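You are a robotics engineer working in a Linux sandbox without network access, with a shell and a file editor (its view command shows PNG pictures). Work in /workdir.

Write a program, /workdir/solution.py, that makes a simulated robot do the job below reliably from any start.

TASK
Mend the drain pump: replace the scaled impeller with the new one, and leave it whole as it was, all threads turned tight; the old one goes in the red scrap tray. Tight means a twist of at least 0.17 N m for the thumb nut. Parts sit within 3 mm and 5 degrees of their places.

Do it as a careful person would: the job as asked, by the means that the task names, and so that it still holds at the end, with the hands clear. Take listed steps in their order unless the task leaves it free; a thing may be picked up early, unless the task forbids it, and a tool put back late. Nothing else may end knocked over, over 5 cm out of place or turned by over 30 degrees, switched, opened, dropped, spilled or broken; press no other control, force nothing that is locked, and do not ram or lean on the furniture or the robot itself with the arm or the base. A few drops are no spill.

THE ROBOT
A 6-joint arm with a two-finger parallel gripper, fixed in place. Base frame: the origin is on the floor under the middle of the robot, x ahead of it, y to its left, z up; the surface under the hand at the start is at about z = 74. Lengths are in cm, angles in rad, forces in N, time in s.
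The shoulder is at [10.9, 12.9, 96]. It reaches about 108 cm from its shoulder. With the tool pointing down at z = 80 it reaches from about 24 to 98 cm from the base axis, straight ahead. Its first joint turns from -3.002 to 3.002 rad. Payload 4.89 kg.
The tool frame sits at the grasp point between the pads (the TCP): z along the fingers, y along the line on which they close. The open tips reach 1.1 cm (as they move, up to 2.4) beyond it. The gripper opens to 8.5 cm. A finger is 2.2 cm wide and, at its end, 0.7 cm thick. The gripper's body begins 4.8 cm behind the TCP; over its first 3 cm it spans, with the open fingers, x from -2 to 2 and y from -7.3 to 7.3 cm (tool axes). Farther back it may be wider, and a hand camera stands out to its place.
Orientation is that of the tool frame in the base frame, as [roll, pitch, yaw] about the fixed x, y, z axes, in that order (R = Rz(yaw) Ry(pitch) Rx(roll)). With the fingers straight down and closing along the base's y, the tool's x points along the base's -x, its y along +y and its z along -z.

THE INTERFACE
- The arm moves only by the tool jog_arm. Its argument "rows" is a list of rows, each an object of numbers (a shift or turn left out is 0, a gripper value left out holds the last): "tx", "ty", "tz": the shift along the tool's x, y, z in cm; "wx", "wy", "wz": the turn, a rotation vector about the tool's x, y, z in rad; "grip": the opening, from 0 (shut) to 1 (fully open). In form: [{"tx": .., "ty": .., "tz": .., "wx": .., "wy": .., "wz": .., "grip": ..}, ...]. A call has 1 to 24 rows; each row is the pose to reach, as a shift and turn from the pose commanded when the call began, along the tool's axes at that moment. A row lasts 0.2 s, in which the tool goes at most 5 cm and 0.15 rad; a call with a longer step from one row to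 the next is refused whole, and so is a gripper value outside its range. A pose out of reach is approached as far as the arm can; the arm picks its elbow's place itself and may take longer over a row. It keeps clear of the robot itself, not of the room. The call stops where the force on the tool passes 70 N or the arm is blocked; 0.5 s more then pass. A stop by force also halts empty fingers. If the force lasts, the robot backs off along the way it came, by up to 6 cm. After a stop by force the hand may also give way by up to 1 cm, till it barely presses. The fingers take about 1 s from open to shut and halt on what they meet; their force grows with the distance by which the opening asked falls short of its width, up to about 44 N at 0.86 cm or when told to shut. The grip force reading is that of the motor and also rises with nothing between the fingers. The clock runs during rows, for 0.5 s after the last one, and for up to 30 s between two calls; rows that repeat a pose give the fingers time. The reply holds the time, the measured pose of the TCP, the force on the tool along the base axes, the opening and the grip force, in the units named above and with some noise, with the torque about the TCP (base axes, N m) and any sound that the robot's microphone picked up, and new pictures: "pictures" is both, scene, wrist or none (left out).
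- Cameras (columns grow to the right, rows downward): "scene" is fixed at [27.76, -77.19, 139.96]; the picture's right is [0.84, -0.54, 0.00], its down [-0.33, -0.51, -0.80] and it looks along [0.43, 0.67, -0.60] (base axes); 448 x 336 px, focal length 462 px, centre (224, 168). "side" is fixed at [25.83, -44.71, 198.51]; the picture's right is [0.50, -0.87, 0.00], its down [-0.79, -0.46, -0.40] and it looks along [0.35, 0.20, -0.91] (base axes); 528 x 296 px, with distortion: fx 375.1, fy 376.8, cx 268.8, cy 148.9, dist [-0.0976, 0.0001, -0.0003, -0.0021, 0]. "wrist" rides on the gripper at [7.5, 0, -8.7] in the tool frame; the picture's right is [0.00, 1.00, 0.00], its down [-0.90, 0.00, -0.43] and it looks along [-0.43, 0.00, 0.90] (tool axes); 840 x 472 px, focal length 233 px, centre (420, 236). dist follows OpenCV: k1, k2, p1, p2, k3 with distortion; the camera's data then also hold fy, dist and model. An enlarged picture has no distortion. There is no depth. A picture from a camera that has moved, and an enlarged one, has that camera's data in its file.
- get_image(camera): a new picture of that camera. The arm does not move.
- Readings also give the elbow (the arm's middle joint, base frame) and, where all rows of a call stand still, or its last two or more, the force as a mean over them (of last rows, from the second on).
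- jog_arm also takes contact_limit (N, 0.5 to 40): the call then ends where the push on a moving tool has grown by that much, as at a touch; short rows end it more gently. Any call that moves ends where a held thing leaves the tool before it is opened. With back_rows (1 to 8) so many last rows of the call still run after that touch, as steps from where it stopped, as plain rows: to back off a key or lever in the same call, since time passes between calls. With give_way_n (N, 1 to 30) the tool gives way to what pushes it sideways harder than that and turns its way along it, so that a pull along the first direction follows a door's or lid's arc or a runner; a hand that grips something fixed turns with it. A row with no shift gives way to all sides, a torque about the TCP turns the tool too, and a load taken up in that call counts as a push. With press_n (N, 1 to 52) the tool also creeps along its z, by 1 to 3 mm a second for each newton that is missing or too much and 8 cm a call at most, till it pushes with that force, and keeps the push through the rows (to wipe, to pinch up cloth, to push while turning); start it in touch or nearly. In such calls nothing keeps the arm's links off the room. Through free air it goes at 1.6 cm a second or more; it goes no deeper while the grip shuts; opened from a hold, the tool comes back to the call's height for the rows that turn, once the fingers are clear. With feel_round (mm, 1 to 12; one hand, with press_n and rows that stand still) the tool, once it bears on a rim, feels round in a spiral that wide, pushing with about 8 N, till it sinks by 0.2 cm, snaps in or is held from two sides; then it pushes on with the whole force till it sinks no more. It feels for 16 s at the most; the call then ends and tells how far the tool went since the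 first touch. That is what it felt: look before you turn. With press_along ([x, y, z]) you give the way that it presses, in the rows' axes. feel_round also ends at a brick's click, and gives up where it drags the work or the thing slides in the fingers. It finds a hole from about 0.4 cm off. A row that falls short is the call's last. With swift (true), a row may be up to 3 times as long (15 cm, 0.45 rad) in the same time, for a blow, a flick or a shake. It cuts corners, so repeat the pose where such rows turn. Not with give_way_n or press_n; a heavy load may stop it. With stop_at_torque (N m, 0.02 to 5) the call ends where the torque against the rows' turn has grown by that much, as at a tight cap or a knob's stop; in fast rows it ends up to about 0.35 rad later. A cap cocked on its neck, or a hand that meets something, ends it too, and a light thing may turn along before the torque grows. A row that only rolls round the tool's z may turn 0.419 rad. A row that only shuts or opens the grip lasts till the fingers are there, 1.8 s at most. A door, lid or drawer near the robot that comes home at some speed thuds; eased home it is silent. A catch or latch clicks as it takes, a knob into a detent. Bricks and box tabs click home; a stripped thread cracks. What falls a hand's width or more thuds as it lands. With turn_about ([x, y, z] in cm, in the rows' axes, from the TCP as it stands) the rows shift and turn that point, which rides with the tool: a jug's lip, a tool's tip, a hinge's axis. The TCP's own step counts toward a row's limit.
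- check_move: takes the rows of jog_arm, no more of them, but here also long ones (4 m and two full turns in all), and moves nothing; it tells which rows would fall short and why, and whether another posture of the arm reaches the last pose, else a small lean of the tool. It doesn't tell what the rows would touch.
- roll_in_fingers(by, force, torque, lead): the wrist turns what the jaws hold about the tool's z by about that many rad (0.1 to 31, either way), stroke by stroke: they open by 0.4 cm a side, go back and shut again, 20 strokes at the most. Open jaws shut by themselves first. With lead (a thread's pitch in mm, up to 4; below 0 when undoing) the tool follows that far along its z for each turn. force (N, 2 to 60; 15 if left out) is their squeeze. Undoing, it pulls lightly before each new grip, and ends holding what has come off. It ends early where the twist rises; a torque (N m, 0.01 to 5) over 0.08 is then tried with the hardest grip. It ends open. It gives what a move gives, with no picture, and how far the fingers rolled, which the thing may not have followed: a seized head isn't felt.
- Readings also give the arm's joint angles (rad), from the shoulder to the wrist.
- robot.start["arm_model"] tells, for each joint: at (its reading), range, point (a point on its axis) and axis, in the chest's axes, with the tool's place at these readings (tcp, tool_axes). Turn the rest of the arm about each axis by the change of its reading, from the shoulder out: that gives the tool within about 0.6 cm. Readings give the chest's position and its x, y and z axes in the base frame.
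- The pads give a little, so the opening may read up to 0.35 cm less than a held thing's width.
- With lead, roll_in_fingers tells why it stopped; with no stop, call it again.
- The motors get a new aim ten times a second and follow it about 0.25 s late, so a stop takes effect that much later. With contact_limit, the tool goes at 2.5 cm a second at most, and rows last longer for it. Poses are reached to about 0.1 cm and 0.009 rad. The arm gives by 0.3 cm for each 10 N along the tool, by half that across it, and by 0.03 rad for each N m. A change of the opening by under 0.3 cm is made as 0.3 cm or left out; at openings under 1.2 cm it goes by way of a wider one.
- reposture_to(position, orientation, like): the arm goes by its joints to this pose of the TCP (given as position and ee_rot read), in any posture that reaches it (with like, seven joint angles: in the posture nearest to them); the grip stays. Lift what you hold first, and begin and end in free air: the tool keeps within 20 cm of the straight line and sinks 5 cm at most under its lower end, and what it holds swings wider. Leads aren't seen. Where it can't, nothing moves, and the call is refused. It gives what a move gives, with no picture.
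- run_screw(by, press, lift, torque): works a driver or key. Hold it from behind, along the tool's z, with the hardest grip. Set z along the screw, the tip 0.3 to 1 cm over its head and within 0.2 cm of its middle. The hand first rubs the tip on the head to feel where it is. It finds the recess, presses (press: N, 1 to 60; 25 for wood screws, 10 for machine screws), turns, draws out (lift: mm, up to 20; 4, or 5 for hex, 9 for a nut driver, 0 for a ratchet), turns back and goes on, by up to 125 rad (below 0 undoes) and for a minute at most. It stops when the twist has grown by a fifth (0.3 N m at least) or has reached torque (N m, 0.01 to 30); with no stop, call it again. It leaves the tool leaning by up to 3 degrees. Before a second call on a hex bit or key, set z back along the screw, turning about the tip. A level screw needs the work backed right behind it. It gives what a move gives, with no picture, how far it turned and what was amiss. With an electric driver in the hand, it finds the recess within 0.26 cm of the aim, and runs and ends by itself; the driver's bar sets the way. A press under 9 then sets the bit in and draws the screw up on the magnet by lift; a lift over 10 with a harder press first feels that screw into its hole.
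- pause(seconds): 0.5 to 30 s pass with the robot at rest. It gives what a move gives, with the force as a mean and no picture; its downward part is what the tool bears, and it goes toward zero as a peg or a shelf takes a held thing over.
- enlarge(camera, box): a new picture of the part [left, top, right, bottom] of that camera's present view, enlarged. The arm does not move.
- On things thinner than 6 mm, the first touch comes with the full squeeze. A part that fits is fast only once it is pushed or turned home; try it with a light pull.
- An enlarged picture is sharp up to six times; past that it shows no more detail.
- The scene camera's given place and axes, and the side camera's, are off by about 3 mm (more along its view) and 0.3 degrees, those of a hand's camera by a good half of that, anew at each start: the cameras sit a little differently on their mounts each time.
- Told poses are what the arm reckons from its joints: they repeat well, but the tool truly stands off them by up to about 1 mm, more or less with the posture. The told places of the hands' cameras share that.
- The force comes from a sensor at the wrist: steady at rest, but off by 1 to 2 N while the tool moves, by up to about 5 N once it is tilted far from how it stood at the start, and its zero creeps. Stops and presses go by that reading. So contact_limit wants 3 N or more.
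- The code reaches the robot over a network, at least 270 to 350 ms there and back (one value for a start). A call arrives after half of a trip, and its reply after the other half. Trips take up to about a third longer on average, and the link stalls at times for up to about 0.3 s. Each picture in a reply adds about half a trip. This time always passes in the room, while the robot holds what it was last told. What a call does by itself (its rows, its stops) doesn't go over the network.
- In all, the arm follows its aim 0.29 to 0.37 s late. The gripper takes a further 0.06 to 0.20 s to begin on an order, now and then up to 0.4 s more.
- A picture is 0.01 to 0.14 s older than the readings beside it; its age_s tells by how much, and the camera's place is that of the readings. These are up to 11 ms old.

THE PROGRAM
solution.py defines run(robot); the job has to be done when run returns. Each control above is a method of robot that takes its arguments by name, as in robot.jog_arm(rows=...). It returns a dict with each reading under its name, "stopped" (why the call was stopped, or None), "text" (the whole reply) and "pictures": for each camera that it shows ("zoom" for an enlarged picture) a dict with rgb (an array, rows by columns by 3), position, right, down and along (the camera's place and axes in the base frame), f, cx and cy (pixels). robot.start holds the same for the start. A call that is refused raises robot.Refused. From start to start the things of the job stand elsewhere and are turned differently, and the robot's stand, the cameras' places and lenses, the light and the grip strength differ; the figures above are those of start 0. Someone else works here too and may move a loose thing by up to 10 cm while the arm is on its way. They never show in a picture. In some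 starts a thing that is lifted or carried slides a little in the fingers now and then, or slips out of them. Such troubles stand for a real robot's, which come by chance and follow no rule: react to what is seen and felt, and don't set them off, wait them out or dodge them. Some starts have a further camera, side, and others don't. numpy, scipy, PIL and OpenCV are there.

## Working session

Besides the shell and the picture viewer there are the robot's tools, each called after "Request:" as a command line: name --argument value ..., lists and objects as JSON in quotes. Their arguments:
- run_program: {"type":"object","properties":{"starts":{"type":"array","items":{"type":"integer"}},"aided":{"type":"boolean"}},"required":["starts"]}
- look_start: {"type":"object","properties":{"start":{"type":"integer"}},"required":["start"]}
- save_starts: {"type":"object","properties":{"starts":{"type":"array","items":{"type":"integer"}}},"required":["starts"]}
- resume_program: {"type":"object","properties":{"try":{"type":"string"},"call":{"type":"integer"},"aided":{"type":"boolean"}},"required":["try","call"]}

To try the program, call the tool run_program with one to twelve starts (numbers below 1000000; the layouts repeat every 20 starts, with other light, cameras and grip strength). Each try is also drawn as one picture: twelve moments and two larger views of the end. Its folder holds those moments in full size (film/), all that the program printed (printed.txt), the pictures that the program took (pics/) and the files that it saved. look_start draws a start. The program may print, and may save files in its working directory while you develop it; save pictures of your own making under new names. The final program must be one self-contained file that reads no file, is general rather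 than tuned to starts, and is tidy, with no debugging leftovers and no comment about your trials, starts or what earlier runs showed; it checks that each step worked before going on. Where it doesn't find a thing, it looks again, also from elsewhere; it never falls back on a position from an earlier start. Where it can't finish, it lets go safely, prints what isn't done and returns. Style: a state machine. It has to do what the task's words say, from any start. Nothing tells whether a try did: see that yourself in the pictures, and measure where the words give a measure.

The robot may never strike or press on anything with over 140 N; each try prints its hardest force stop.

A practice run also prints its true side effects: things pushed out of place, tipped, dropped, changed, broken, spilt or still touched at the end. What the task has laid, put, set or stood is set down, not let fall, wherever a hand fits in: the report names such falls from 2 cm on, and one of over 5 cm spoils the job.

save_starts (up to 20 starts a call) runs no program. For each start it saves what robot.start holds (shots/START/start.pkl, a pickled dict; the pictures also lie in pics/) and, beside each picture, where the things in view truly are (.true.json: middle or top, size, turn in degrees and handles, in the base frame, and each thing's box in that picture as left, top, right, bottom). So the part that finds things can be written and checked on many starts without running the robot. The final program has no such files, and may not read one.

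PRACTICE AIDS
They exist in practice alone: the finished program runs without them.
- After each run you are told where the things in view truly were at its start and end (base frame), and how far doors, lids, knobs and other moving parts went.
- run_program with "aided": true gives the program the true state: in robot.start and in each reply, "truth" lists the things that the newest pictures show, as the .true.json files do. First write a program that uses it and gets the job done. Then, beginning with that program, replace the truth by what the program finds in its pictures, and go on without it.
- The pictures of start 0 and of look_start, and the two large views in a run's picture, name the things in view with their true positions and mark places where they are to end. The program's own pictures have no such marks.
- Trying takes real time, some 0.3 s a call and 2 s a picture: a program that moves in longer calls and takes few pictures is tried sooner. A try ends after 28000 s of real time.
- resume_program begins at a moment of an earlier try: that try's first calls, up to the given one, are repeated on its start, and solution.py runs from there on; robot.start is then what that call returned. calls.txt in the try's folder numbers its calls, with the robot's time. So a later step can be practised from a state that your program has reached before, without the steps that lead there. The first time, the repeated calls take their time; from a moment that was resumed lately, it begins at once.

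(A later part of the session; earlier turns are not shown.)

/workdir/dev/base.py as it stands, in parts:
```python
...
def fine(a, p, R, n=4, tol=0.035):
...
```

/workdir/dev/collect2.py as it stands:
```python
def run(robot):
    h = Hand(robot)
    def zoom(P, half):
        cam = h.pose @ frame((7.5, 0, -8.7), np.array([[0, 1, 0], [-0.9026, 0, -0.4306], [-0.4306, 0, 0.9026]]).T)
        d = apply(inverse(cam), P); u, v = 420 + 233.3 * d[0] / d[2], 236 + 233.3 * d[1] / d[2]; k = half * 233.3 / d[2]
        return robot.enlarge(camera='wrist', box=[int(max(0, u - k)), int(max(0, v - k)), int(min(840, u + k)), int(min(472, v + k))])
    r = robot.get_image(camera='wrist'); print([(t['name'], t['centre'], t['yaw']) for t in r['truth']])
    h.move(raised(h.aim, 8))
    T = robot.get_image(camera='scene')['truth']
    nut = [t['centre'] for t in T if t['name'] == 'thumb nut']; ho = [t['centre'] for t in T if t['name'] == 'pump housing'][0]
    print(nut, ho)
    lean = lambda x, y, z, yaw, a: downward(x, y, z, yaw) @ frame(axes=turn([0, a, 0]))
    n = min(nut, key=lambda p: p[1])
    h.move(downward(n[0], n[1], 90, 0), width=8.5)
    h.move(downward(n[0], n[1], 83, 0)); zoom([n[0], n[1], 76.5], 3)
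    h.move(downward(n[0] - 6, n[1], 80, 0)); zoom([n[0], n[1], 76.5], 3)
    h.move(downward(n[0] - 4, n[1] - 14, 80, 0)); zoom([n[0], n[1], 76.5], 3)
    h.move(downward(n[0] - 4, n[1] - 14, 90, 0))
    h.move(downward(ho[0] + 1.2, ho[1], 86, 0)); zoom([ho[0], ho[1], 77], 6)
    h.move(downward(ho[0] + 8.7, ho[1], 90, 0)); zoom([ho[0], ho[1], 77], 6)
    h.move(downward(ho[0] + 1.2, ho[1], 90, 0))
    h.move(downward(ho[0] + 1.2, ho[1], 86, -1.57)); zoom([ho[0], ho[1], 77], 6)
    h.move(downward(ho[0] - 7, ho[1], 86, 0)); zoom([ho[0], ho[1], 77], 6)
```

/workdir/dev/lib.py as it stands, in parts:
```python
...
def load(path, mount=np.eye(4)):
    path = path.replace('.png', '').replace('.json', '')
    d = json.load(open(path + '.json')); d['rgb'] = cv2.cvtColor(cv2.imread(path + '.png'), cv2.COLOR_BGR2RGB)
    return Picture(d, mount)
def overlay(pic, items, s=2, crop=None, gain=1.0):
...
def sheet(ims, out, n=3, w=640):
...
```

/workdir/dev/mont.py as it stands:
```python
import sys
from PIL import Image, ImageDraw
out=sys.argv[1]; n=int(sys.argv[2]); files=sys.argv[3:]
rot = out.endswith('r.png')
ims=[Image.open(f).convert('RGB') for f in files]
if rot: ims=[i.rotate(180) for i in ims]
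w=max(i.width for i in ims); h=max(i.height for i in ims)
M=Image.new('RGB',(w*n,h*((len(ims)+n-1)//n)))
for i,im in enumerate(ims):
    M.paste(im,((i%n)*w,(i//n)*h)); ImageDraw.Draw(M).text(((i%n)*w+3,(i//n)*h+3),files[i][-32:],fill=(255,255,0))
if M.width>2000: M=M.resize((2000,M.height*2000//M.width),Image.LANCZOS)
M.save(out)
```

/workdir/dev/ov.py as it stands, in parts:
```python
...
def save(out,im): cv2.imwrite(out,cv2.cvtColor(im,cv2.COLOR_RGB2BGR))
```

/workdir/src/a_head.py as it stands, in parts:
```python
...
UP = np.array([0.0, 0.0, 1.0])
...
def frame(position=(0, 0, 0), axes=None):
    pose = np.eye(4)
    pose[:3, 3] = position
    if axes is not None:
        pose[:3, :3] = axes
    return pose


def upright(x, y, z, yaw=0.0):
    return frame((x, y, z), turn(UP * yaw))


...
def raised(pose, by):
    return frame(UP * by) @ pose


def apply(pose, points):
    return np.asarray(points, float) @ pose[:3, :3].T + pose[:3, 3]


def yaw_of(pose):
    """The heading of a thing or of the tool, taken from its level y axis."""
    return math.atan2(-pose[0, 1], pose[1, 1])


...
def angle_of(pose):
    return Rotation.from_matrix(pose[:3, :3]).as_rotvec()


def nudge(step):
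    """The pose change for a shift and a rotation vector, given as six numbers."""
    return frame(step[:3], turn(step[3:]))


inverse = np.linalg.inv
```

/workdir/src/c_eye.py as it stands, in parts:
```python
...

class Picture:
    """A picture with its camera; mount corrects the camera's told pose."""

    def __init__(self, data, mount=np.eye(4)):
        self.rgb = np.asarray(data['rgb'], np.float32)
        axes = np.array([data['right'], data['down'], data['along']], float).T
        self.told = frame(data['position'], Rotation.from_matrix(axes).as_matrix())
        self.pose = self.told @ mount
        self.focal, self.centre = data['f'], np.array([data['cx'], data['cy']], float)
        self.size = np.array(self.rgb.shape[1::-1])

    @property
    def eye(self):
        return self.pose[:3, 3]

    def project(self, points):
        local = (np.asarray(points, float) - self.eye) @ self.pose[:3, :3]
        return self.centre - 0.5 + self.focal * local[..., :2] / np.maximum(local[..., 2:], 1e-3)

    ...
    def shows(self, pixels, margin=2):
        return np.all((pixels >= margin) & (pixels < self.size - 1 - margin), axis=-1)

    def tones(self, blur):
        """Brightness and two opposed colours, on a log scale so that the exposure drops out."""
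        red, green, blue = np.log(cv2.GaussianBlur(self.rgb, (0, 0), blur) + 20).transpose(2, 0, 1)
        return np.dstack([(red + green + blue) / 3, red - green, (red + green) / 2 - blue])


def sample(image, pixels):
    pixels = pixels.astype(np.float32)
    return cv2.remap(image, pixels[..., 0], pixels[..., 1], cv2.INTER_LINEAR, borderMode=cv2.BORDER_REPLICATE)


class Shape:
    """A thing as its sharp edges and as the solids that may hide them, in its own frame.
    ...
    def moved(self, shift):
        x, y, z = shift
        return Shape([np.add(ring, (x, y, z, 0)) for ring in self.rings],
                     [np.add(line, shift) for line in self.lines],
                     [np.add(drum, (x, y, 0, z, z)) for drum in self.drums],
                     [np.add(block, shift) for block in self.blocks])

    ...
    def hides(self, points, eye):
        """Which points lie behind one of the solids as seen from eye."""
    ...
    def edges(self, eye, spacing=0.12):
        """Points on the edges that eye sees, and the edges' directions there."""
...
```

Request:
resume_program --try "runs/007_start0" --call 97 --aided true

```text
start 0: the program crashed; ended at 401 s after 1 calls; force stops 0; side effects: none; picture: runs/015_start0/film.png
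truly, at the start (base frame, cm): new impeller middle [74.8, -41.8, 75.2], turned 56.0 degrees; pump housing middle [66.1, -29.0, 83.0], turned -90.0 degrees; thumb nut middle [67.3, -23.8, 82.8], turned -90.0 degrees; thumb nut middle [67.3, -34.2, 82.8], turned -90.0 degrees; scrap tray top [68.3, -12.0, 74.4], turned -90.0 degrees; red scrap tray middle [68.3, -12.0, 75.5], turned -90.0 degrees; drain pump leaflet middle [93.9, -22.0, 87.3], turned -96.0 degrees
truly, at the end (base frame, cm): new impeller middle [74.8, -41.8, 75.2], turned 56.0 degrees; pump housing middle [48.8, -29.2, 77.0], turned -89.0 degrees; thumb nut middle [51.9, -20.1, 76.2], turned -28.0 degrees; thumb nut middle [52.0, -37.9, 76.2], turned 24.0 degrees; scaled impeller middle [67.3, -29.0, 81.5], turned -90.0 degrees; scrap tray top [68.3, -12.0, 74.4], turned -90.0 degrees; drain pump leaflet middle [93.9, -22.0, 87.3], turned -96.0 degrees; red scrap tray middle [68.3, -12.0, 75.5], turned -90.0 degrees; flow limiter middle [75.8, -59.2, 75.6], turned 90.0 degrees; brass hose union middle [81.0, -59.2, 77.2], turned 90.0 degrees; rubber diaphragm middle [70.5, -59.2, 75.1], turned 90.0 degrees; rubber diaphragm middle [65.9, -59.2, 75.1], turned 90.0 degrees; rubber diaphragm middle [61.3, -59.2, 75.1], turned 90.0 degrees; grey seal tray middle [70.8, -62.2, 74.7], turned -90.0 degrees; steel plunger middle [73.3, -65.8, 76.1], turned 90.0 degrees; mesh strainer middle [80.3, -65.8, 75.4], turned 90.0 degrees
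Traceback (most recent call last):
  File "solution.py", line 193, in run
    r = robot.get_image(camera='wrist'); print([(t['name'], t['centre'], t['yaw']) for t in r['truth']])
                                                            ~^^^^^^^^^^
KeyError: 'centre'
```

```bash
cd /workdir && sed -i "/print(\[(t\['name'\]/d" dev/collect2.py && sed -i "s/^    h.move(raised(h.aim, 8))/    h.grip(5); h.move(raised(h.aim, 8))/" dev/collect2.py && cat src/a_head.py src/b_hand.py dev/collect2.py > solution.py
```

```text
(no output)
```

Request:
resume_program --try "runs/007_start0" --call 97 --aided true

```text
start 0: the program ran to its end; ended at 429 s after 20 calls; force stops 0; side effects: none; picture: runs/016_start0/film.png
truly, at the start (base frame, cm): new impeller middle [74.8, -41.8, 75.2], turned 56.0 degrees; pump housing middle [66.1, -29.0, 83.0], turned -90.0 degrees; thumb nut middle [67.3, -23.8, 82.8], turned -90.0 degrees; thumb nut middle [67.3, -34.2, 82.8], turned -90.0 degrees; scrap tray top [68.3, -12.0, 74.4], turned -90.0 degrees; red scrap tray middle [68.3, -12.0, 75.5], turned -90.0 degrees; drain pump leaflet middle [93.9, -22.0, 87.3], turned -96.0 degrees
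truly, at the end (base frame, cm): new impeller middle [74.8, -41.8, 75.2], turned 56.0 degrees; pump housing middle [48.8, -29.2, 77.0], turned -89.0 degrees; thumb nut middle [51.9, -20.1, 76.2], turned -28.0 degrees; thumb nut middle [52.0, -37.9, 76.2], turned 24.0 degrees; scaled impeller middle [67.3, -29.0, 81.5], turned -90.0 degrees; scrap tray top [68.3, -12.0, 74.4], turned -90.0 degrees; red scrap tray middle [68.3, -12.0, 75.5], turned -90.0 degrees; rubber diaphragm middle [61.3, -59.2, 75.1], turned 90.0 degrees; rubber diaphragm middle [65.9, -59.2, 75.1], turned 90.0 degrees; rubber diaphragm middle [70.5, -59.2, 75.1], turned 90.0 degrees; steel plunger middle [63.3, -65.8, 76.1], turned 90.0 degrees
[[51.9, -20.1, 76.2], [52.0, -37.9, 76.2]] [48.8, -29.2, 77.0]
```

```bash
cd /workdir && ls runs/016_start0/pics/*zoom.png; python3 dev/mont.py pics/m_a.png 2 runs/016_start0/pics/*zoom.png
```

```text
runs/016_start0/pics/119_zoom.png
runs/016_start0/pics/125_zoom.png
runs/016_start0/pics/127_zoom.png
runs/016_start0/pics/129_zoom.png
runs/016_start0/pics/132_zoom.png
runs/016_start0/pics/134_zoom.png
runs/016_start0/pics/137_zoom.png
runs/016_start0/pics/140_zoom.png
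```

View /workdir/pics/m_a.png

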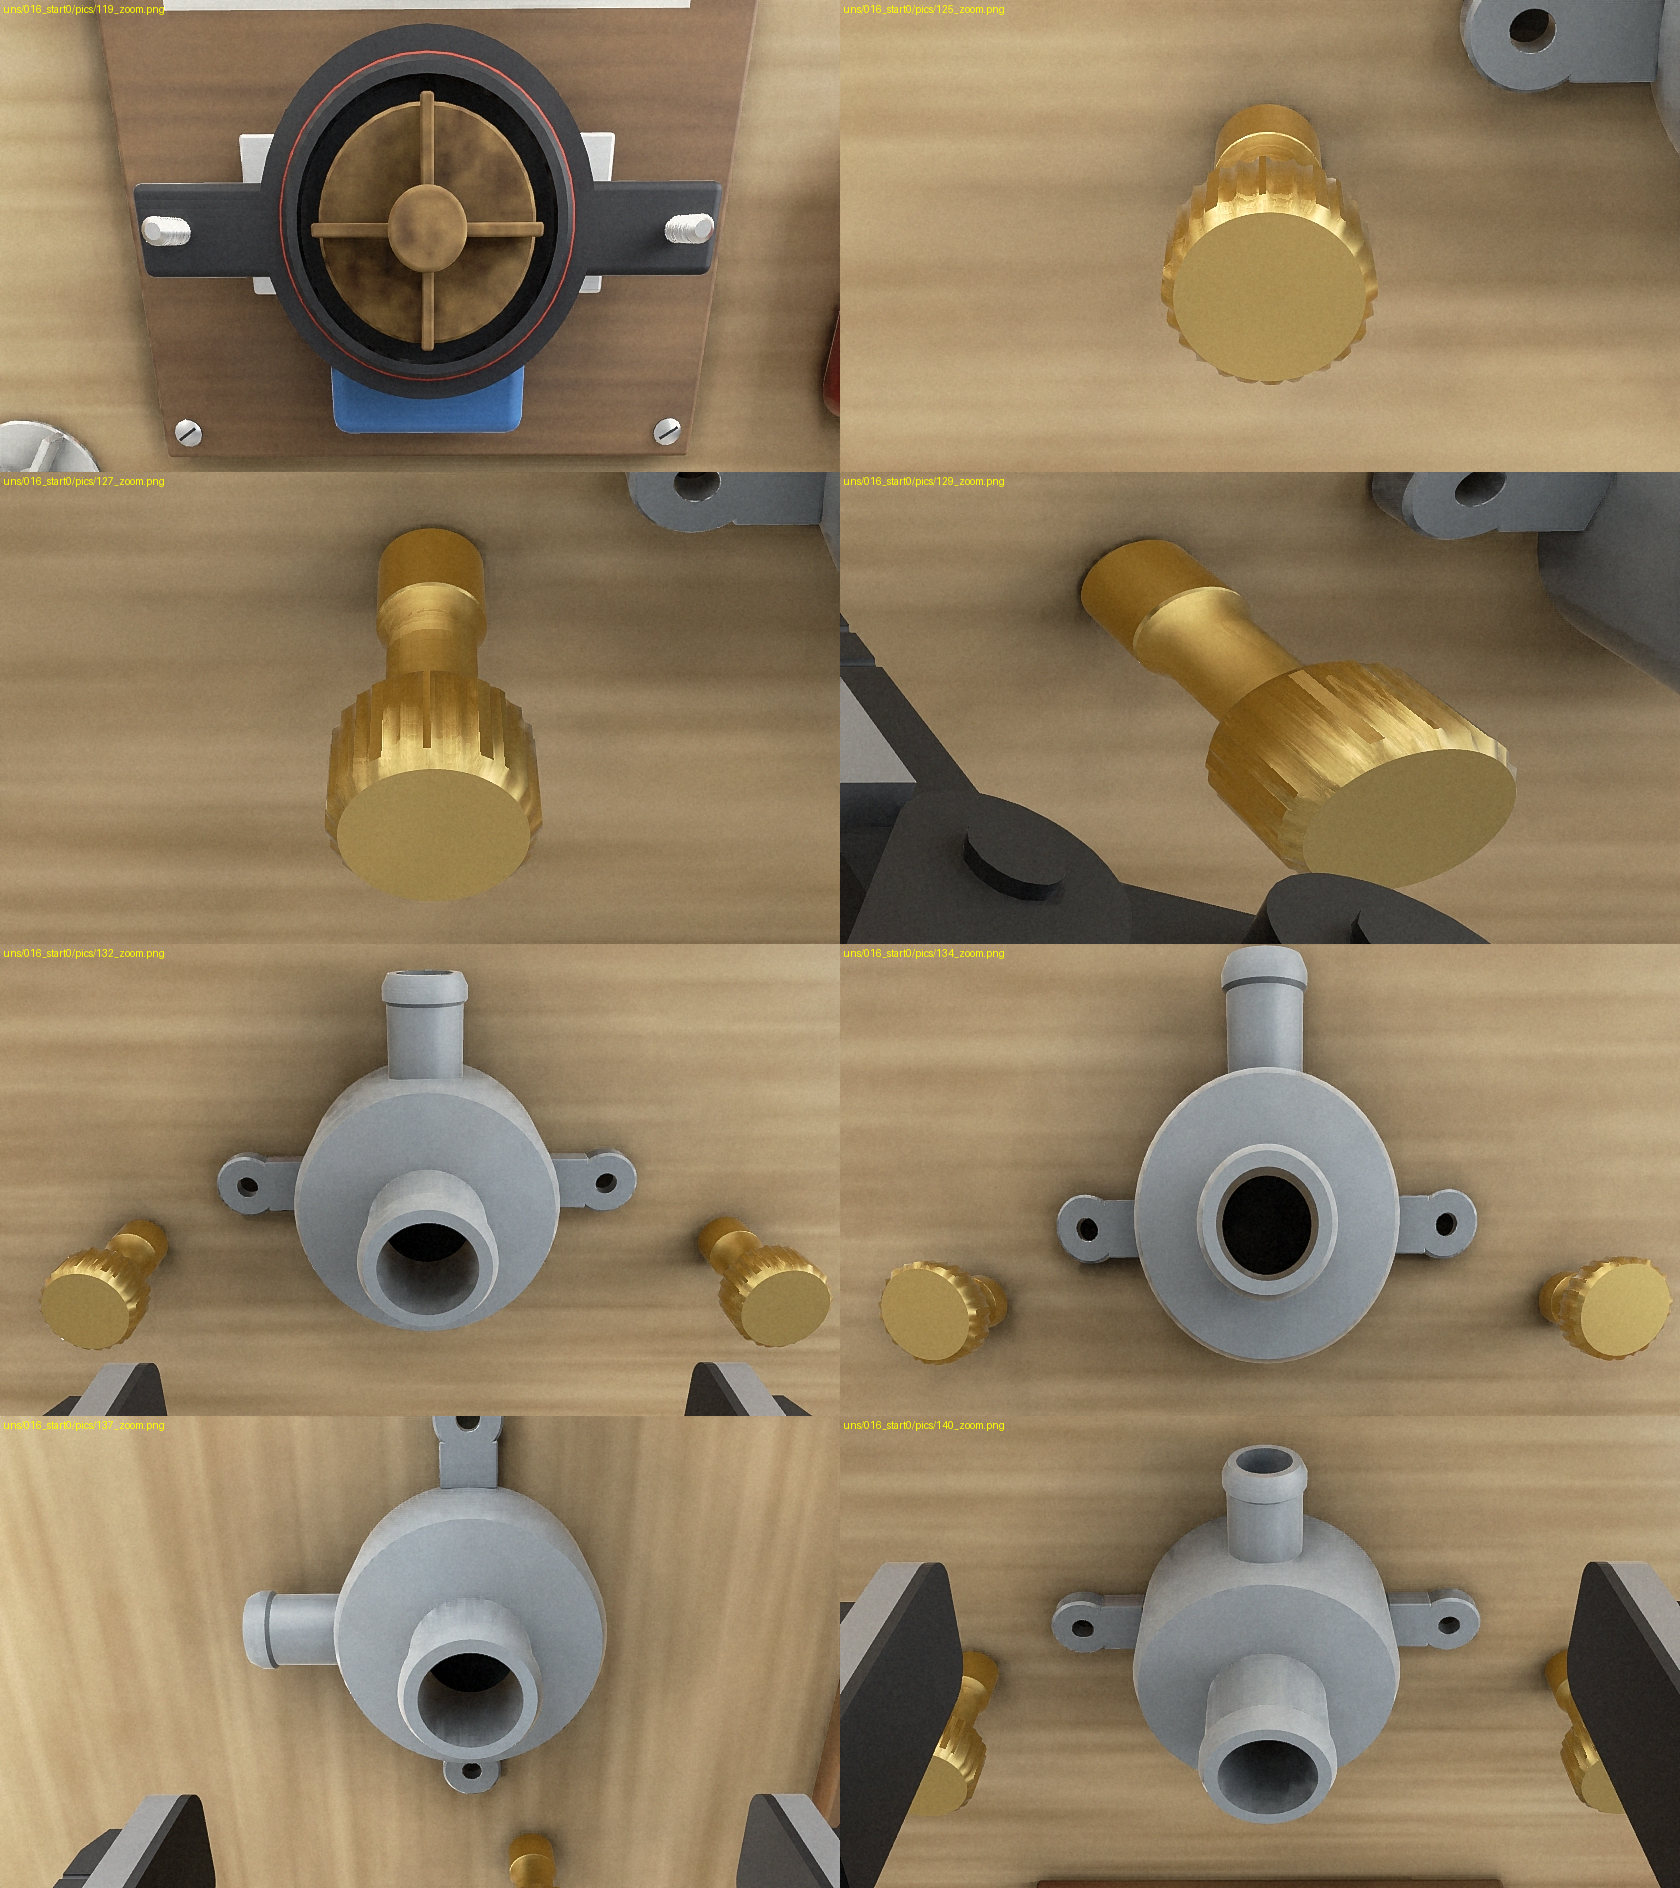

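```bash
cd /workdir && cat > src/d_fit.py <<'E'


def edge_candidates(picture, pixels, normals, reach, count=5):
    """The strongest edges across each pixel within reach: their offsets, and weights from 0 to 1."""
    offsets = np.arange(-reach, reach + 1.0)
    across = pixels[:, None] + normals[:, None] * offsets[:, None]
    along = (normals @ [[0, 1], [-1, 0]])[:, None]
    bands = np.array([sample(picture.fine, across + along * side) for side in (-2, 0, 2)])
    steep = np.linalg.norm(np.gradient(bands.mean(0), axis=1), axis=2)
    strength = np.maximum(steep - 0.2 * np.linalg.norm(bands[2] - bands[0], axis=2), 0)
    before, here, after = steep[:, :-2], steep[:, 1:-1], steep[:, 2:]
    peaks = strength[:, 1:-1] * ((here > before) & (here >= after))
    places = offsets[1:-1] + 0.5 * (before - after) / np.minimum(before - 2 * here + after, -1e-9)
    best = np.argsort(-peaks, axis=1)[:, :count]
    peaks = np.take_along_axis(peaks, best, 1)
    return np.take_along_axis(places, best, 1), peaks ** 2 / (peaks ** 2 + picture.grain ** 2)


def fit(picture, shape, pose, spread, screen=None):
    """Shifts and turns pose, by about spread at most, till the shape's edges lie on the picture's.

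    screen is a shape and its pose that may stand in the way. Gives the pose, and the share of
    the edges that were found.
    """
    spread, quality = np.asarray(spread, float), 0.0
    scatter = np.random.default_rng(0).uniform(-1, 1, (600, 6))
    scatter[0] = 0
    for narrowing in (1.0, 0.25):
        points, directions = shape.edges(apply(inverse(pose), picture.eye))
        keep = picture.shows(picture.project(apply(pose, points)))
        if screen:
            into = inverse(screen[1])
            keep &= ~screen[0].hides(apply(into @ pose, points), apply(into, picture.eye))
        if keep.sum() < max(20, 0.35 * len(keep)):
            return pose, 0.0
        points, directions = points[keep], directions[keep]
        pixels = picture.project(apply(pose, points))
        normals = (picture.project(apply(pose, points + 0.01 * directions)) - pixels) @ [[0, -1], [1, 0]]
        normals /= np.linalg.norm(normals, axis=1, keepdims=True) + 1e-12
        slopes = np.array([((picture.project(apply(pose @ nudge(step), points)) - pixels) * normals).sum(1)
                           for step in np.diag(1e-3 * spread)]).T / 1e-3
        reach = int(min(narrowing * np.abs(slopes).sum(1).max() + 5, 90))
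        places, weights = edge_candidates(picture, pixels, normals, reach)

        def support(steps, width):
            misses = (steps @ slopes.T)[..., None] - places
            return weights * np.exp(-0.5 * (misses / width) ** 2)

        widest = max(1.2, reach / 12)
        steps = narrowing * scatter
        steps = steps[np.argsort(-support(steps, widest).max(2).sum(1))[:6]]
        for width in np.geomspace(widest, 1.2, 6).repeat(2):
            backing = support(steps, width)
            pull, target = backing.max(2), places[np.arange(len(places)), backing.argmax(2)]
            normal = np.einsum('sn,ni,nj->sij', pull, slopes, slopes) + 8 * width ** 2 * np.eye(6)
            steps = np.linalg.solve(normal, ((pull * target) @ slopes)[..., None])[..., 0]
        found = support(steps, 1.5).max(2).mean(1)
        pose, quality = pose @ nudge(steps[found.argmax()] * spread), found.max()
    return pose, quality
E
python3 - <<'E'
import re
s=open('/workdir/src/c_eye.py').read()
s=s.replace('''        self.size = np.array(self.rgb.shape[1::-1])
''','''        self.size = np.array(self.rgb.shape[1::-1])
        self.fine = tones(self.rgb, 1.0)
        self.grain = 0.002 + 2.0 * np.median(np.linalg.norm(np.diff(self.fine[::3], axis=1), axis=2))
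''')
i=s.index("    def tones(self, blur)"); j=s.index("def sample(")
s=s[:i].rstrip()+"\n\n\n"+s[j:]
s=s.replace('''class Picture:''','''def tones(rgb, blur):
    """Brightness and two opposed colours, on a log scale so that the exposure drops out."""
    red, green, blue = np.log(cv2.GaussianBlur(rgb, (0, 0), blur) + 20).transpose(2, 0, 1)
    return np.dstack([(red + green + blue) / 3, red - green, (red + green) / 2 - blue])


class Picture:''')
open('/workdir/src/c_eye.py','w').write(s)
E
cat > dev/spec.py <<'E'
exec(open('/workdir/dev/lib.py').read())
import time
def spectrum(views, rs, zs, xy=(0,0), solid=None):
    out=np.zeros((len(zs),len(rs)))
    a=np.linspace(0,2*np.pi,120,endpoint=False); o=np.c_[np.cos(a),np.sin(a),0*a]; t=np.cross(UP,o)
    for pic,pose in views:
        gx=cv2.Sobel(pic.fine,cv2.CV_32F,1,0)/8; gy=cv2.Sobel(pic.fine,cv2.CV_32F,0,1)/8
        for i,z in enumerate(zs):
            P=np.array([xy[0],xy[1],z])+rs[:,None,None]*o
            px=pic.project(apply(pose,P)); d=pic.project(apply(pose,P+0.01*t))-px; d/=np.linalg.norm(d,axis=2,keepdims=True)
            X=sample(gx,px); Y=sample(gy,px)
            n=np.linalg.norm(X*d[...,1:]-Y*d[...,:1],axis=2); tt=np.linalg.norm(X*d[...,:1]+Y*d[...,1:],axis=2)
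            s=np.maximum(n-tt,0); out[i]+=(s/(s+3*pic.grain)).mean(1)
    return out/len(views)
def peaks(S,rs,zs,n=12):
    from scipy.ndimage import maximum_filter
    m=(S==maximum_filter(S,(9,7))); ij=np.argwhere(m); v=S[m]; k=np.argsort(-v)[:n]
    return [(round(float(zs[ij[i,0]]),2),round(float(rs[ij[i,1]]),2),round(float(v[i]),2)) for i in k]
E
cat > /tmp/t1.py <<'E'
exec(open('/workdir/dev/spec.py').read())
D='/workdir/runs/016_start0/pics/'
H=Shape(rings=[(0,0,6.1,1.1),(0,0,6.1,1.4),(0,0,3.2,3.25),(0,5.2,0.6,0.3),(0,-5.2,0.6,0.3)],drums=[(0,0,3.3,0,3.1),(0,0,1.42,3.1,6.1)])
V=[];ims=[]
for f in ('132','134','137','140'):
    p=load(D+f+'_zoom'); t=time.time()
    pose,q=fit(p,H,upright(50,-29.2,74,0.02),(0.5,0.5,0,0,0,0.08)); print(np.round(pose[:3,3],3),round(math.degrees(yaw_of(pose)),2),round(q,2),round(time.time()-t,2),round(float(p.grain),4))
    V.append((p,pose)); ims.append(overlay(p,[(H,pose)]))
rs=np.arange(0.8,3.6,0.02); zs=np.arange(-0.2,6.5,0.04)
print(peaks(spectrum(V,rs,zs),rs,zs))
rs=np.arange(0.15,1.1,0.02); zs=np.arange(-0.2,1,0.04)
print(peaks(spectrum(V,rs,zs,(0,5.2)),rs,zs,5),peaks(spectrum(V,rs,zs,(0,-5.2)),rs,zs,5))
N=Shape(rings=[(0,0,4.4,1.1),(0,0,0,0.75),(0,0,1.2,0.75)],drums=[(0,0,0.75,0,1.2),(0,0,0.55,1.2,3),(0,0,1.22,3,4.3)])
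V=[]
for f in ('125','127','129','134'):
    p=load(D+f+'_zoom')
    pose,q=fit(p,N,upright(52,-37.9,74,0.0),(0.5,0.5,0,0,0,0)); print(np.round(pose[:3,3],3),round(q,2))
    V.append((p,pose)); ims.append(overlay(p,[(N,pose)],crop=60))
rs=np.arange(0.4,1.5,0.01); zs=np.arange(-0.2,4.7,0.02)
print(peaks(spectrum(V,rs,zs),rs,zs))
sheet(ims[:4],'/workdir/pics/m_a.png',2,900); sheet(ims[4:],'/workdir/pics/m_b.png',4,450)
E
python3 /tmp/t1.py
```

```text
[ 49.779 -29.083  74.   ] 0.63 0.52 0.05 0.0145
[ 49.783 -29.125  74.   ] 0.62 0.5 0.04 0.0143
[ 50.02  -29.046  74.   ] 0.55 0.5 0.04 0.0154
[ 49.818 -29.073  74.   ] 0.58 0.53 0.05 0.0159
[(6.12, 1.14, 0.68), (3.04, 3.42, 0.43), (3.28, 3.28, 0.42), (6.12, 1.44, 0.41), (3.4, 1.12, 0.37), (2.88, 1.34, 0.35), (5.44, 1.18, 0.34), (5.08, 1.02, 0.32), (5.04, 1.2, 0.29), (0.68, 1.26, 0.28), (2.6, 1.16, 0.28), (4.4, 1.24, 0.27)]
[(0.6, 0.29, 0.78), (0.52, 0.89, 0.44), (0.96, 0.53, 0.12), (0.12, 0.63, 0.11)] [(0.6, 0.29, 0.85), (0.56, 0.89, 0.51), (0.04, 0.57, 0.18)]
[ 51.841 -37.863  74.   ] 0.78
[ 51.813 -37.859  74.   ] 0.65
[ 51.806 -37.902  74.   ] 0.62
[ 51.873 -37.859  74.   ] 0.83
[(4.4, 1.1, 0.51), (0.06, 0.74, 0.43), (1.14, 0.76, 0.36), (4.14, 1.25, 0.29), (3.14, 1.24, 0.25), (3.04, 1.15, 0.24), (3.7, 1.26, 0.22), (4.34, 1.18, 0.22), (-0.2, 0.56, 0.21), (0.46, 0.76, 0.19), (0.8, 0.43, 0.19), (0.76, 0.64, 0.19)]
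```

```bash
cd /workdir && cat > src/e_calib.py <<'E'


def calibrate(pictures, pump):
    """From views of the closed pump all round: the camera's error on its mount, and the pump's pose."""
    marks = np.array([(0, -STUD_Y, 5.0), (0, STUD_Y, 5.0), (0, 0, 6.1)])
    seen = []
    for picture in pictures:
        pose, quality = fit(picture, CLOSED_PUMP, pump, (0.6, 0.6, 0.4, 0, 0, 0.06))
        if quality > 0.3:
            seen.append((picture, apply(inverse(picture.pose) @ pose, marks)))
    if len(seen) < len(pictures) - 1:
        return None

    def misses(values):
        mount, pose = nudge(values[:6]), pump @ upright(*values[6:8], 0, values[8])
        result = [0.03 * values[:6] / np.repeat([0.25, 0.004], 3)]
        for picture, found in seen:
            local = apply(inverse(picture.told @ mount) @ pose, marks)
            result.append((local[:, :2] * found[:, 2:] / local[:, 2:] - found[:, :2]).ravel())
        return np.concatenate(result)

    solved = least_squares(misses, np.zeros(9), loss='soft_l1', f_scale=0.03, x_scale='jac')
    if np.median(np.abs(solved.fun)) > 0.05:
        return None
    return nudge(solved.x[:6]), pump @ upright(*solved.x[6:8], 0, solved.x[8])
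E
cat > src/d_shapes.py <<'E'


# ---------------------------------------------------------------------------- the parts

BENCH = 74.0
SEAT = BENCH + 6.0          # where the housing stands on the pump
STUD_Y = 5.2                # the studs are on the pump's y axis; its spout points along -x

NUT = Shape(rings=[(0, 0, 4.4, 1.1), (0, 0, 0.05, 0.75), (0, 0, 1.15, 0.75)],
            drums=[(0, 0, 0.75, 0, 1.15), (0, 0, 0.55, 1.5, 3.0), (0, 0, 1.24, 3.1, 4.2)])
HOUSING = Shape(rings=[(0, 0, 6.1, 1.15), (0, 0, 6.1, 1.44), (0, 0, 3.2, 3.3)]
                + [(0, y, 0.6, r) for y in (-STUD_Y, STUD_Y) for r in (0.29, 0.89)],
                drums=[(0, 0, 3.42, 0, 3.05), (0, 0, 1.44, 3.05, 6.1)])
CLOSED_PUMP = HOUSING + NUT.moved((0, -STUD_Y, 0.6)) + NUT.moved((0, STUD_Y, 0.6))
E
cat > /tmp/t2.py <<'E'
exec(open('/workdir/dev/spec.py').read())
V=[]
for s in (1,2,3,5,6,11):
    log=json.load(open(f'/workdir/runs/014_start{s}/log.json'))
    T=log['scene']; c=np.mean([t['centre'] for t in T if t['name']=='thumb nut'],0); yaw=math.radians([t for t in T if t['name']=='pump housing'][0]['yaw']+90)
    fs=sorted(glob.glob(f'/workdir/runs/014_start{s}/pics/*zoom.png'))[:6]
    pics=[load(f) for f in fs]
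    g=upright(c[0]+0.2,c[1]-0.1,80,yaw+0.02)
    print(s,[round(fit(p,CLOSED_PUMP,g,(0.6,0.6,0.4,0,0,0.06))[1],2) for p in pics])
    m,pump=calibrate(pics,g)
    print('  mount',np.round(m[:3,3],3),np.round(np.degrees(angle_of(m)),2),'pump',np.round(pump[:2,3]-c[:2],3),round(math.degrees(yaw_of(pump)-yaw),2))
    pics=[load(f,m) for f in fs]; o=[]
    for p in pics:
        pose,q=fit(p,CLOSED_PUMP,pump,(0.3,0.3,0.3,0,0,0.03)); o.append(np.round(pose[:3,3]-pump[:3,3],2)); V.append((p,pump))
    print('  ',*o)
rs=np.arange(0.8,3.6,0.02); zs=np.arange(-0.2,6.5,0.04)
print(peaks(spectrum(V,rs,zs),rs,zs))
rs=np.arange(0.4,1.5,0.01); zs=np.arange(-0.2,5.3,0.02)
print(peaks(spectrum(V,rs,zs,(0,5.2)),rs,zs))
E
python3 /tmp/t2.py
```

```text
1 [np.float64(0.73), np.float64(0.75), np.float64(0.73), np.float64(0.73), np.float64(0.73), np.float64(0.73)]
  mount [0.113 0.004 0.024] [-0.07 -0.09 -0.05] pump [ 0.014 -0.073] -0.19
   [-0.01 -0.01  0.03] [ 0.02  0.01 -0.01] [0.   0.01 0.01] [-0.   -0.01 -0.01] [ 0.02  0.01 -0.01] [-0.01 -0.   -0.01]
2 [np.float64(0.72), np.float64(0.75), np.float64(0.72), np.float64(0.72), np.float64(0.72), np.float64(0.75)]
  mount [ 0.042 -0.217 -0.031] [0.06 0.03 0.01] pump [-0.091  0.035] -0.16
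   [ 0.   -0.01  0.05] [ 0.01 -0.01  0.02] [ 0.01 -0.    0.03] [-0.01 -0.02  0.  ] [ 0.02  0.01 -0.03] [-0.   -0.01 -0.03]
3 [np.float64(0.71), np.float64(0.7), np.float64(0.73), np.float64(0.71), np.float64(0.71), np.float64(0.72)]
  mount [ 0.042 -0.091 -0.161] [ 0.13 -0.05 -0.03] pump [-0.048 -0.045] -0.08
   [-0.01 -0.    0.04] [ 0.01  0.01 -0.02] [ 0.   -0.    0.02] [-0.02 -0.    0.  ] [-0.02 -0.01  0.01] [ 0.01 -0.   -0.02]
5 [np.float64(0.72), np.float64(0.72), np.float64(0.69), np.float64(0.74), np.float64(0.68), np.float64(0.69)]
  mount [ 0.042  0.085 -0.261] [ 0.19 -0.06 -0.04] pump [-0.033 -0.096] -0.01
   [0.   0.   0.02] [-0.    0.01 -0.  ] [ 0.01 -0.01 -0.  ] [-0.01 -0.01 -0.02] [ 0.01 -0.02 -0.01] [0.01 0.02 0.03]
6 [np.float64(0.73), np.float64(0.74), np.float64(0.75), np.float64(0.74), np.float64(0.71), np.float64(0.72)]
  mount [ 0.013  0.13  -0.328] [-0.04  0.12  0.05] pump [0.112 0.014] 0.03
   [-0.01 -0.    0.03] [ 0.   -0.01  0.  ] [-0.01  0.    0.03] [ 0.    0.   -0.02] [ 0.01 -0.    0.  ] [-0.   -0.   -0.03]
11 [np.float64(0.73), np.float64(0.72), np.float64(0.68), np.float64(0.71), np.float64(0.68), np.float64(0.71)]
  mount [ 0.     0.144 -0.009] [-0.02  0.08  0.04] pump [ 0.079 -0.063] 0.06
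   [ 0.   -0.01  0.02] [0.   0.   0.01] [-0.    0.01 -0.  ] [-0.01  0.01 -0.01] [-0.01 -0.01 -0.02] [ 0.02 -0.01  0.01]
[(6.12, 1.12, 0.83), (3.24, 3.3, 0.55), (2.8, 3.52, 0.51), (6.12, 1.46, 0.49), (6.48, 1.24, 0.48), (5.76, 1.64, 0.43), (5.72, 1.3, 0.38), (5.28, 1.62, 0.34), (3.64, 1.52, 0.34), (2.92, 1.28, 0.32), (0.12, 3.54, 0.31), (3.24, 1.16, 0.31)]
[(4.98, 1.09, 0.54), (4.76, 1.25, 0.51), (0.62, 0.75, 0.35), (1.64, 0.74, 0.33), (3.82, 1.28, 0.33), (0.1, 0.61, 0.31), (0.32, 0.98, 0.3), (0.06, 0.92, 0.28), (-0.02, 1.06, 0.23), (0.62, 1.29, 0.17), (3.18, 0.98, 0.17), (2.0, 1.29, 0.16)]
```

```bash
cd /workdir && cat > /tmp/t3.py <<'E'
exec(open('/workdir/dev/spec.py').read())
D='/workdir/runs/016_start0/pics/'
CP=CLOSED_PUMP; CLOSED_PUMP=HOUSING
m,hp=calibrate([load(D+f+'_zoom') for f in ('132','134','137','140')],upright(49.9,-29.1,74,0.01))
print(np.round(m[:3,3],3),np.round(np.degrees(angle_of(m)),2),np.round(hp[:3,3],2)); np.save('/workdir/dev/mount0.npy',m)
def linespec(views,mk,As,Bs):
    out=np.zeros((len(Bs),len(As)))
    for pic,pose in views:
        gx=cv2.Sobel(pic.fine,cv2.CV_32F,1,0)/8; gy=cv2.Sobel(pic.fine,cv2.CV_32F,0,1)/8
        for i,b in enumerate(Bs):
            L=np.array([mk(a,b) for a in As],float)  # A, nlines,2,3
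            s=np.linspace(0,1,20)[:,None]; P=(L[:,:,None,0]*(1-s)+L[:,:,None,1]*s).reshape(len(As),-1,3); t=(L[:,:,None,1]-L[:,:,None,0]+0*s).reshape(len(As),-1,3)
            px=pic.project(apply(pose,P)); d=pic.project(apply(pose,P+0.01*t))-px; d/=np.linalg.norm(d,axis=2,keepdims=True)
            X=sample(gx,px); Y=sample(gy,px)
            n=np.linalg.norm(X*d[...,1:]-Y*d[...,:1],axis=2); tt=np.linalg.norm(X*d[...,:1]+Y*d[...,1:],axis=2)
            s=np.maximum(n-tt,0); out[i]+=(s/(s+3*pic.grain)).mean(1)
    return out/len(views)
V=[(load(D+f+'_zoom',m),hp) for f in ('132','134','137','140')]
rs=np.arange(0.8,3.7,0.02); zs=np.arange(-0.2,6.5,0.04); print('housing',peaks(spectrum(V,rs,zs),rs,zs,8))
A=np.arange(0.6,1.3,0.02);B=np.arange(0.8,2.8,0.04)
print('spout',peaks(linespec(V,lambda a,b:[[(-3.7,s*a,b),(-4.9,s*a,b)] for s in(-1,1)],A,B),A,B,3))
A=np.arange(0.5,1.0,0.02);B=np.arange(0,1,0.04)
print('ear',peaks(linespec(V,lambda a,b:[[(s*a,t*3.8,b),(s*a,t*4.5,b)] for s in(-1,1) for t in(-1,1)],A,B),A,B,3))
# open pump
O=Shape(rings=[(0,0,0.1,2.85),(0,5.2,1.6,0.2),(0,-5.2,1.6,0.2)])
fs=['007_start0/pics/117','007_start0/pics/119','007_start0/pics/122','009_start0/pics/247','016_start0/pics/119']
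V=[(load('/workdir/runs/'+f+'_zoom',m),upright(67.3,-29,80,0)) for f in fs]
p,q=fit(V[0][0],O,V[0][1],(0.3,0.3,0,0,0,0.02)); print(np.round(p[:3,3],2),q); V=[(a,p) for a,b in V]
rs=np.arange(2.3,3.8,0.01); zs=np.arange(-0.6,1.0,0.02); print('base',peaks(spectrum(V,rs,zs),rs,zs,8))
rs=np.arange(0.1,0.4,0.01); zs=np.arange(-0.2,2.0,0.02); print('stud',peaks(spectrum(V,rs,zs,(0,5.2)),rs,zs,4),peaks(spectrum(V,rs,zs,(0,-5.2)),rs,zs,4))
A=np.arange(0.6,1.3,0.02);B=np.arange(-0.8,0.4,0.04)
print('arm',peaks(linespec(V,lambda a,b:[[(s*a,t*3.8,b),(s*a,t*5.8,b)] for s in(-1,1) for t in(-1,1)],A,B),A,B,3))
A=np.arange(5.6,6.5,0.02)
print('armend',peaks(linespec(V,lambda a,b:[[(-0.7,t*a,b),(0.7,t*a,b)] for t in(-1,1)],A,B),A,B,3))
V2=[(load('/workdir/runs/008_start0/pics/'+f+'_zoom',m),p) for f in ('146','148')]
rs=np.arange(0.1,0.8,0.01); zs=np.arange(-0.6,2.2,0.02); print('shaft',peaks(spectrum(V2,rs,zs),rs,zs,5))
rs=np.arange(0.4,2.4,0.01); zs=np.arange(0,3,0.02); print('imp',peaks(spectrum(V,rs,zs),rs,zs,8))
A=np.arange(0.03,0.3,0.01);B=np.arange(0.3,2.2,0.02)
def vanes(a,b): return [[(s*a,t*1.0,b),(s*a,t*2.1,b)] for s in(-1,1) for t in(-1,1)]+[[(t*1.0,s*a,b),(t*2.1,s*a,b)] for s in(-1,1) for t in(-1,1)]
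print('vane',peaks(linespec(V,vanes,A,B),A,B,4))
# fingers: outline in tool frame
for f in ('007_start0/pics/119','007_start0/pics/136','009_start0/pics/265'):
    pic=load('/workdir/runs/'+f+'_zoom',m)
    print(f, pic.focal, pic.centre)
E
python3 /tmp/t3.py
```

```text
[-0.097  0.15   0.034] [ 0.1  -0.01  0.08] [ 49.94 -29.22  74.  ]
housing [(6.08, 1.14, 0.79), (5.64, 1.0, 0.53), (6.08, 1.44, 0.52), (2.88, 3.48, 0.5), (3.24, 3.3, 0.48), (6.36, 0.98, 0.41), (3.2, 1.16, 0.4), (5.04, 1.04, 0.39)]
spout [(1.6, 0.98, 0.71), (2.24, 1.2, 0.15), (1.2, 1.26, 0.14)]
ear [(0.56, 0.76, 0.6), (0.08, 0.78, 0.45), (0.84, 0.98, 0.29)]
[ 67.11 -29.07  80.  ] 0.5180889592047039
base [(0.56, 3.0, 0.5), (0.36, 2.86, 0.47), (0.82, 2.58, 0.47), (0.84, 2.78, 0.46), (0.6, 2.91, 0.45), (0.7, 2.93, 0.45), (0.26, 2.95, 0.44), (-0.1, 2.87, 0.44)]
stud [(0.1, 0.25, 0.41), (1.7, 0.16, 0.36), (1.46, 0.32, 0.3), (1.04, 0.26, 0.22)] [(1.24, 0.4, 0.2), (1.7, 0.1, 0.19), (1.44, 0.33, 0.19), (0.28, 0.1, 0.19)]
arm [(0.0, 0.86, 0.29), (0.24, 0.94, 0.27), (-0.2, 0.96, 0.27)]
armend [(-0.12, 6.06, 0.56), (0.32, 6.42, 0.06), (-0.04, 5.62, 0.05)]
shaft [(2.18, 0.28, 0.21), (0.42, 0.49, 0.18), (0.58, 0.49, 0.17), (1.92, 0.12, 0.17), (0.54, 0.55, 0.17)]
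imp [(0.86, 2.17, 0.46), (1.4, 2.28, 0.36), (1.5, 2.22, 0.34), (0.44, 2.08, 0.33), (1.24, 2.24, 0.33), (1.68, 2.27, 0.31), (1.6, 2.35, 0.3), (1.88, 2.18, 0.29)]
vane [(1.94, 0.1, 0.32), (1.54, 0.1, 0.29), (0.9, 0.1, 0.27), (1.08, 0.1, 0.26)]
007_start0/pics/119 887.9 [420.  228.4]
007_start0/pics/136 754.1 [420.  203.7]
009_start0/pics/265 640.1 [422.7 214. ]
```

```bash
cd /workdir && python3 - <<'E'
s=open('/tmp/t3.py').read()
s=s.replace("O=Shape(rings=[(0,0,0.1,2.85),(0,5.2,1.6,0.2),(0,-5.2,1.6,0.2)])","O=Shape(rings=[(0,0,0.5,2.17),(0,0,2.7,0.6)],lines=[[(s*0.1,t*1.0,1.6),(s*0.1,t*2.1,1.6)] for s in(-1,1) for t in(-1,1)]+[[(t*1.0,s*0.1,1.6),(t*2.1,s*0.1,1.6)] for s in(-1,1) for t in(-1,1)])")
open('/tmp/t3.py','w').write(s)
E
python3 /tmp/t3.py | tail -11 | head -8
```

```text
[ 67.31 -29.1   80.  ] 0.6652934038608678
base [(0.26, 3.01, 0.6), (0.04, 3.06, 0.59), (0.44, 2.65, 0.55), (-0.18, 3.01, 0.52), (0.8, 2.95, 0.5), (0.5, 2.88, 0.48), (-0.6, 2.82, 0.46), (-0.08, 3.51, 0.44)]
stud [(-0.04, 0.22, 0.41), (1.4, 0.3, 0.34), (1.62, 0.17, 0.34), (1.46, 0.25, 0.33)] [(-0.04, 0.27, 0.51), (1.36, 0.26, 0.46), (1.54, 0.15, 0.43), (0.6, 0.27, 0.26)]
arm [(-0.2, 0.88, 0.49), (0.0, 0.76, 0.46), (0.2, 0.86, 0.41)]
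armend [(-0.28, 6.08, 0.49), (-0.16, 5.6, 0.06), (0.04, 6.48, 0.06)]
shaft [(1.9, 0.3, 0.57), (2.18, 0.29, 0.26), (0.28, 0.29, 0.26), (0.2, 0.58, 0.26), (-0.38, 0.3, 0.25)]
imp [(0.44, 2.23, 0.64), (1.4, 2.1, 0.37), (1.88, 2.03, 0.36), (2.04, 2.39, 0.36), (1.1, 2.14, 0.36), (1.72, 2.05, 0.36), (2.52, 1.94, 0.36), (2.58, 0.69, 0.35)]
vane [(1.56, 0.1, 0.41), (0.52, 0.1, 0.37), (1.98, 0.1, 0.37), (1.18, 0.1, 0.35)]
```

```bash
cd /workdir && cat > src/d_shapes.py <<'E'


# ---------------------------------------------------------------------------- the parts

BENCH = 74.0
SEAT = BENCH + 6.0          # where the housing stands on the pump
STUD_Y = 5.2                # the studs are on the pump's y axis; its spout points along -x
SIDES = (-1, 1)

NUT = Shape(rings=[(0, 0, 4.4, 1.1), (0, 0, 0.05, 0.75), (0, 0, 1.1, 0.75)],
            drums=[(0, 0, 0.75, 0, 1.1), (0, 0, 0.55, 1.5, 3.1), (0, 0, 1.25, 3.15, 4.15)])
HOUSING = Shape(rings=[(0, 0, 6.1, 1.14), (0, 0, 6.1, 1.44), (0, 0, 3.24, 3.3), (0, 0, 0.1, 3.5)]
                + [(0, s * STUD_Y, 0.58, r) for s in SIDES for r in (0.29, 0.89)],
                lines=[((-3.7, s * 0.98, 1.6), (-5.0, s * 0.98, 1.6)) for s in SIDES]
                + [((s * 0.76, t * 3.7, 0.56), (s * 0.76, t * 4.6, 0.56)) for s in SIDES for t in SIDES],
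                drums=[(0, 0, 3.5, 0.1, 2.85), (0, 0, 1.46, 3.3, 6.1)],
                blocks=[((-5.9, -0.85, 0.8), (-3.4, 0.85, 2.4))])
IMPELLER = Shape(rings=[(0, 0, 0.15, 2.21), (0, 0, 2.32, 0.66)],
                 lines=[((0.9 * x + s * 0.1 * y, 0.9 * y + s * 0.1 * x, 1.28),
                         (2.15 * x + s * 0.1 * y, 2.15 * y + s * 0.1 * x, 1.28))
                        for x, y in ((1, 0), (0, 1), (-1, 0), (0, -1)) for s in SIDES],
                 drums=[(0, 0, 0.7, 0.2, 2.3)],
                 blocks=[((-2.2, -0.1, 0), (2.2, 0.1, 1.28)), ((-0.1, -2.2, 0), (0.1, 2.2, 1.28))])
STUD = Shape(rings=[(0, 0, 1.55, 0.2)], drums=[(0, 0, 0.25, 0, 1.5)])
STUDS = STUD.moved((0, -STUD_Y, 0)) + STUD.moved((0, STUD_Y, 0))
SHAFT = Shape(rings=[(0, 0, 1.9, 0.3)])
CLOSED_PUMP = HOUSING + NUT.moved((0, -STUD_Y, 0.6)) + NUT.moved((0, STUD_Y, 0.6))


def fingers(opening):
    """The two fingers at this opening, in the tool's frame."""
    near, tip = opening / 2, 2.4 - 1.3 * (opening / 8.5) ** 3
    return Shape(blocks=[((-1.2, near - 0.05, -5), (1.2, near + 1.3, tip)),
                         ((-1.2, -near - 1.3, -5), (1.2, -near + 0.05, tip)),
                         ((-2, near + 0.3, -8), (2, near + 5, -1.5)), ((-2, -near - 5, -8), (2, -near - 0.3, -1.5))])
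E
cat > /tmp/t4.py <<'E'
exec(open('/workdir/dev/spec.py').read())
m=np.load('/workdir/dev/mount0.npy')
CAM=frame((7.5,0,-8.7),Rotation.from_matrix(np.array([[0,1,0],[-0.9026,0,-0.4306],[-0.4306,0,0.9026]]).T).as_matrix())
def boxlines(sh):
    L=[]
    for lo,hi in sh.blocks[:2]:
        for x in (lo[0],hi[0]):
            for y in (lo[1],hi[1]): L.append(((x,y,lo[2]),(x,y,hi[2])))
            L.append(((x,lo[1],hi[2]),(x,hi[1],hi[2])))
    return Shape(lines=L,blocks=sh.blocks)
ims=[]
def go(f,shape,pose,spread,op=None,extra=[]):
    pic=load('/workdir/runs/'+f+'_zoom',m); tool=pic.told@inverse(CAM)
    if callable(pose): pose=pose(tool)
    scr=(fingers(op),tool) if op else None
    p,q=fit(pic,shape,pose,spread,scr)
    d=inverse(pose)@p
    print(f,np.round(p[:3,3],2),'tool',np.round(tool[:3,3],2),'d',np.round(d[:3,3],2),np.round(np.degrees(angle_of(d)),1),round(q,2))
    ims.append(overlay(pic,[(shape,p)]+([(boxlines(fingers(op)),tool)] if op else [])+extra))
P=upright(67.3,-29.05,80,0)
go('007_start0/pics/119',IMPELLER,raised(P,0.3),(0.3,0.3,0,0,0,0.1),2.55,[(STUDS,P)])
go('008_start0/pics/215',IMPELLER,lambda t:upright(74.8,-41.8,74,yaw_of(t)),(0.5,0.5,0,0,0,0.2),2.55)
held=lambda dz:(lambda t:t@np.diag([-1.,1,-1,1])@frame((0,0,-dz)))
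go('008_start0/pics/222',IMPELLER,held(4.0),(0.4,0.05,0.3,0,0.15,0.05),1.38)
go('007_start0/pics/136',IMPELLER,held(4.0),(0.4,0.05,0.3,0,0.15,0.05),1.38)
go('006_start0/pics/081',NUT,held(5.7),(0.4,0.05,0.3,0,0.15,0),2.48)
go('009_start0/pics/272',HOUSING,held(6.0),(0.4,0.05,0.3,0,0.1,0.2),3.0)
sheet(ims,'/workdir/pics/m_a.png',2,950)
E
python3 /tmp/t4.py
```

```text
007_start0/pics/119 [ 67.3  -29.07  80.3 ] tool [ 67.25 -29.06  88.02] d [ 0.   -0.02  0.  ] [ 0.   0.  -0.1] 0.72
008_start0/pics/215 [ 74.81 -41.83  74.  ] tool [ 74.97 -41.84  81.25] d [ 0.03 -0.02  0.  ] [ 0.   0.  -0.3] 0.71
008_start0/pics/222 [ 67.21 -29.06  82.52] tool [ 67.38 -29.07  86.4 ] d [-0.16 -0.01  0.12] [-0.   3.5 -0.8] 0.78
007_start0/pics/136 [ 67.55 -29.08  85.36] tool [ 67.25 -29.06  89.83] d [ 0.28 -0.01 -0.47] [0.  1.6 0.8] 0.83
006_start0/pics/081 [ 67.29 -34.32  81.55] tool [ 67.3  -34.35  87.01] d [ 0.01 -0.    0.24] [-0.  -0.4 -0. ] 0.91
009_start0/pics/272 [ 67.39 -29.1   81.57] tool [ 67.31 -29.09  87.56] d [ 0.04 -0.01  0.01] [-0.  -1.2 -5.3] 0.75
```

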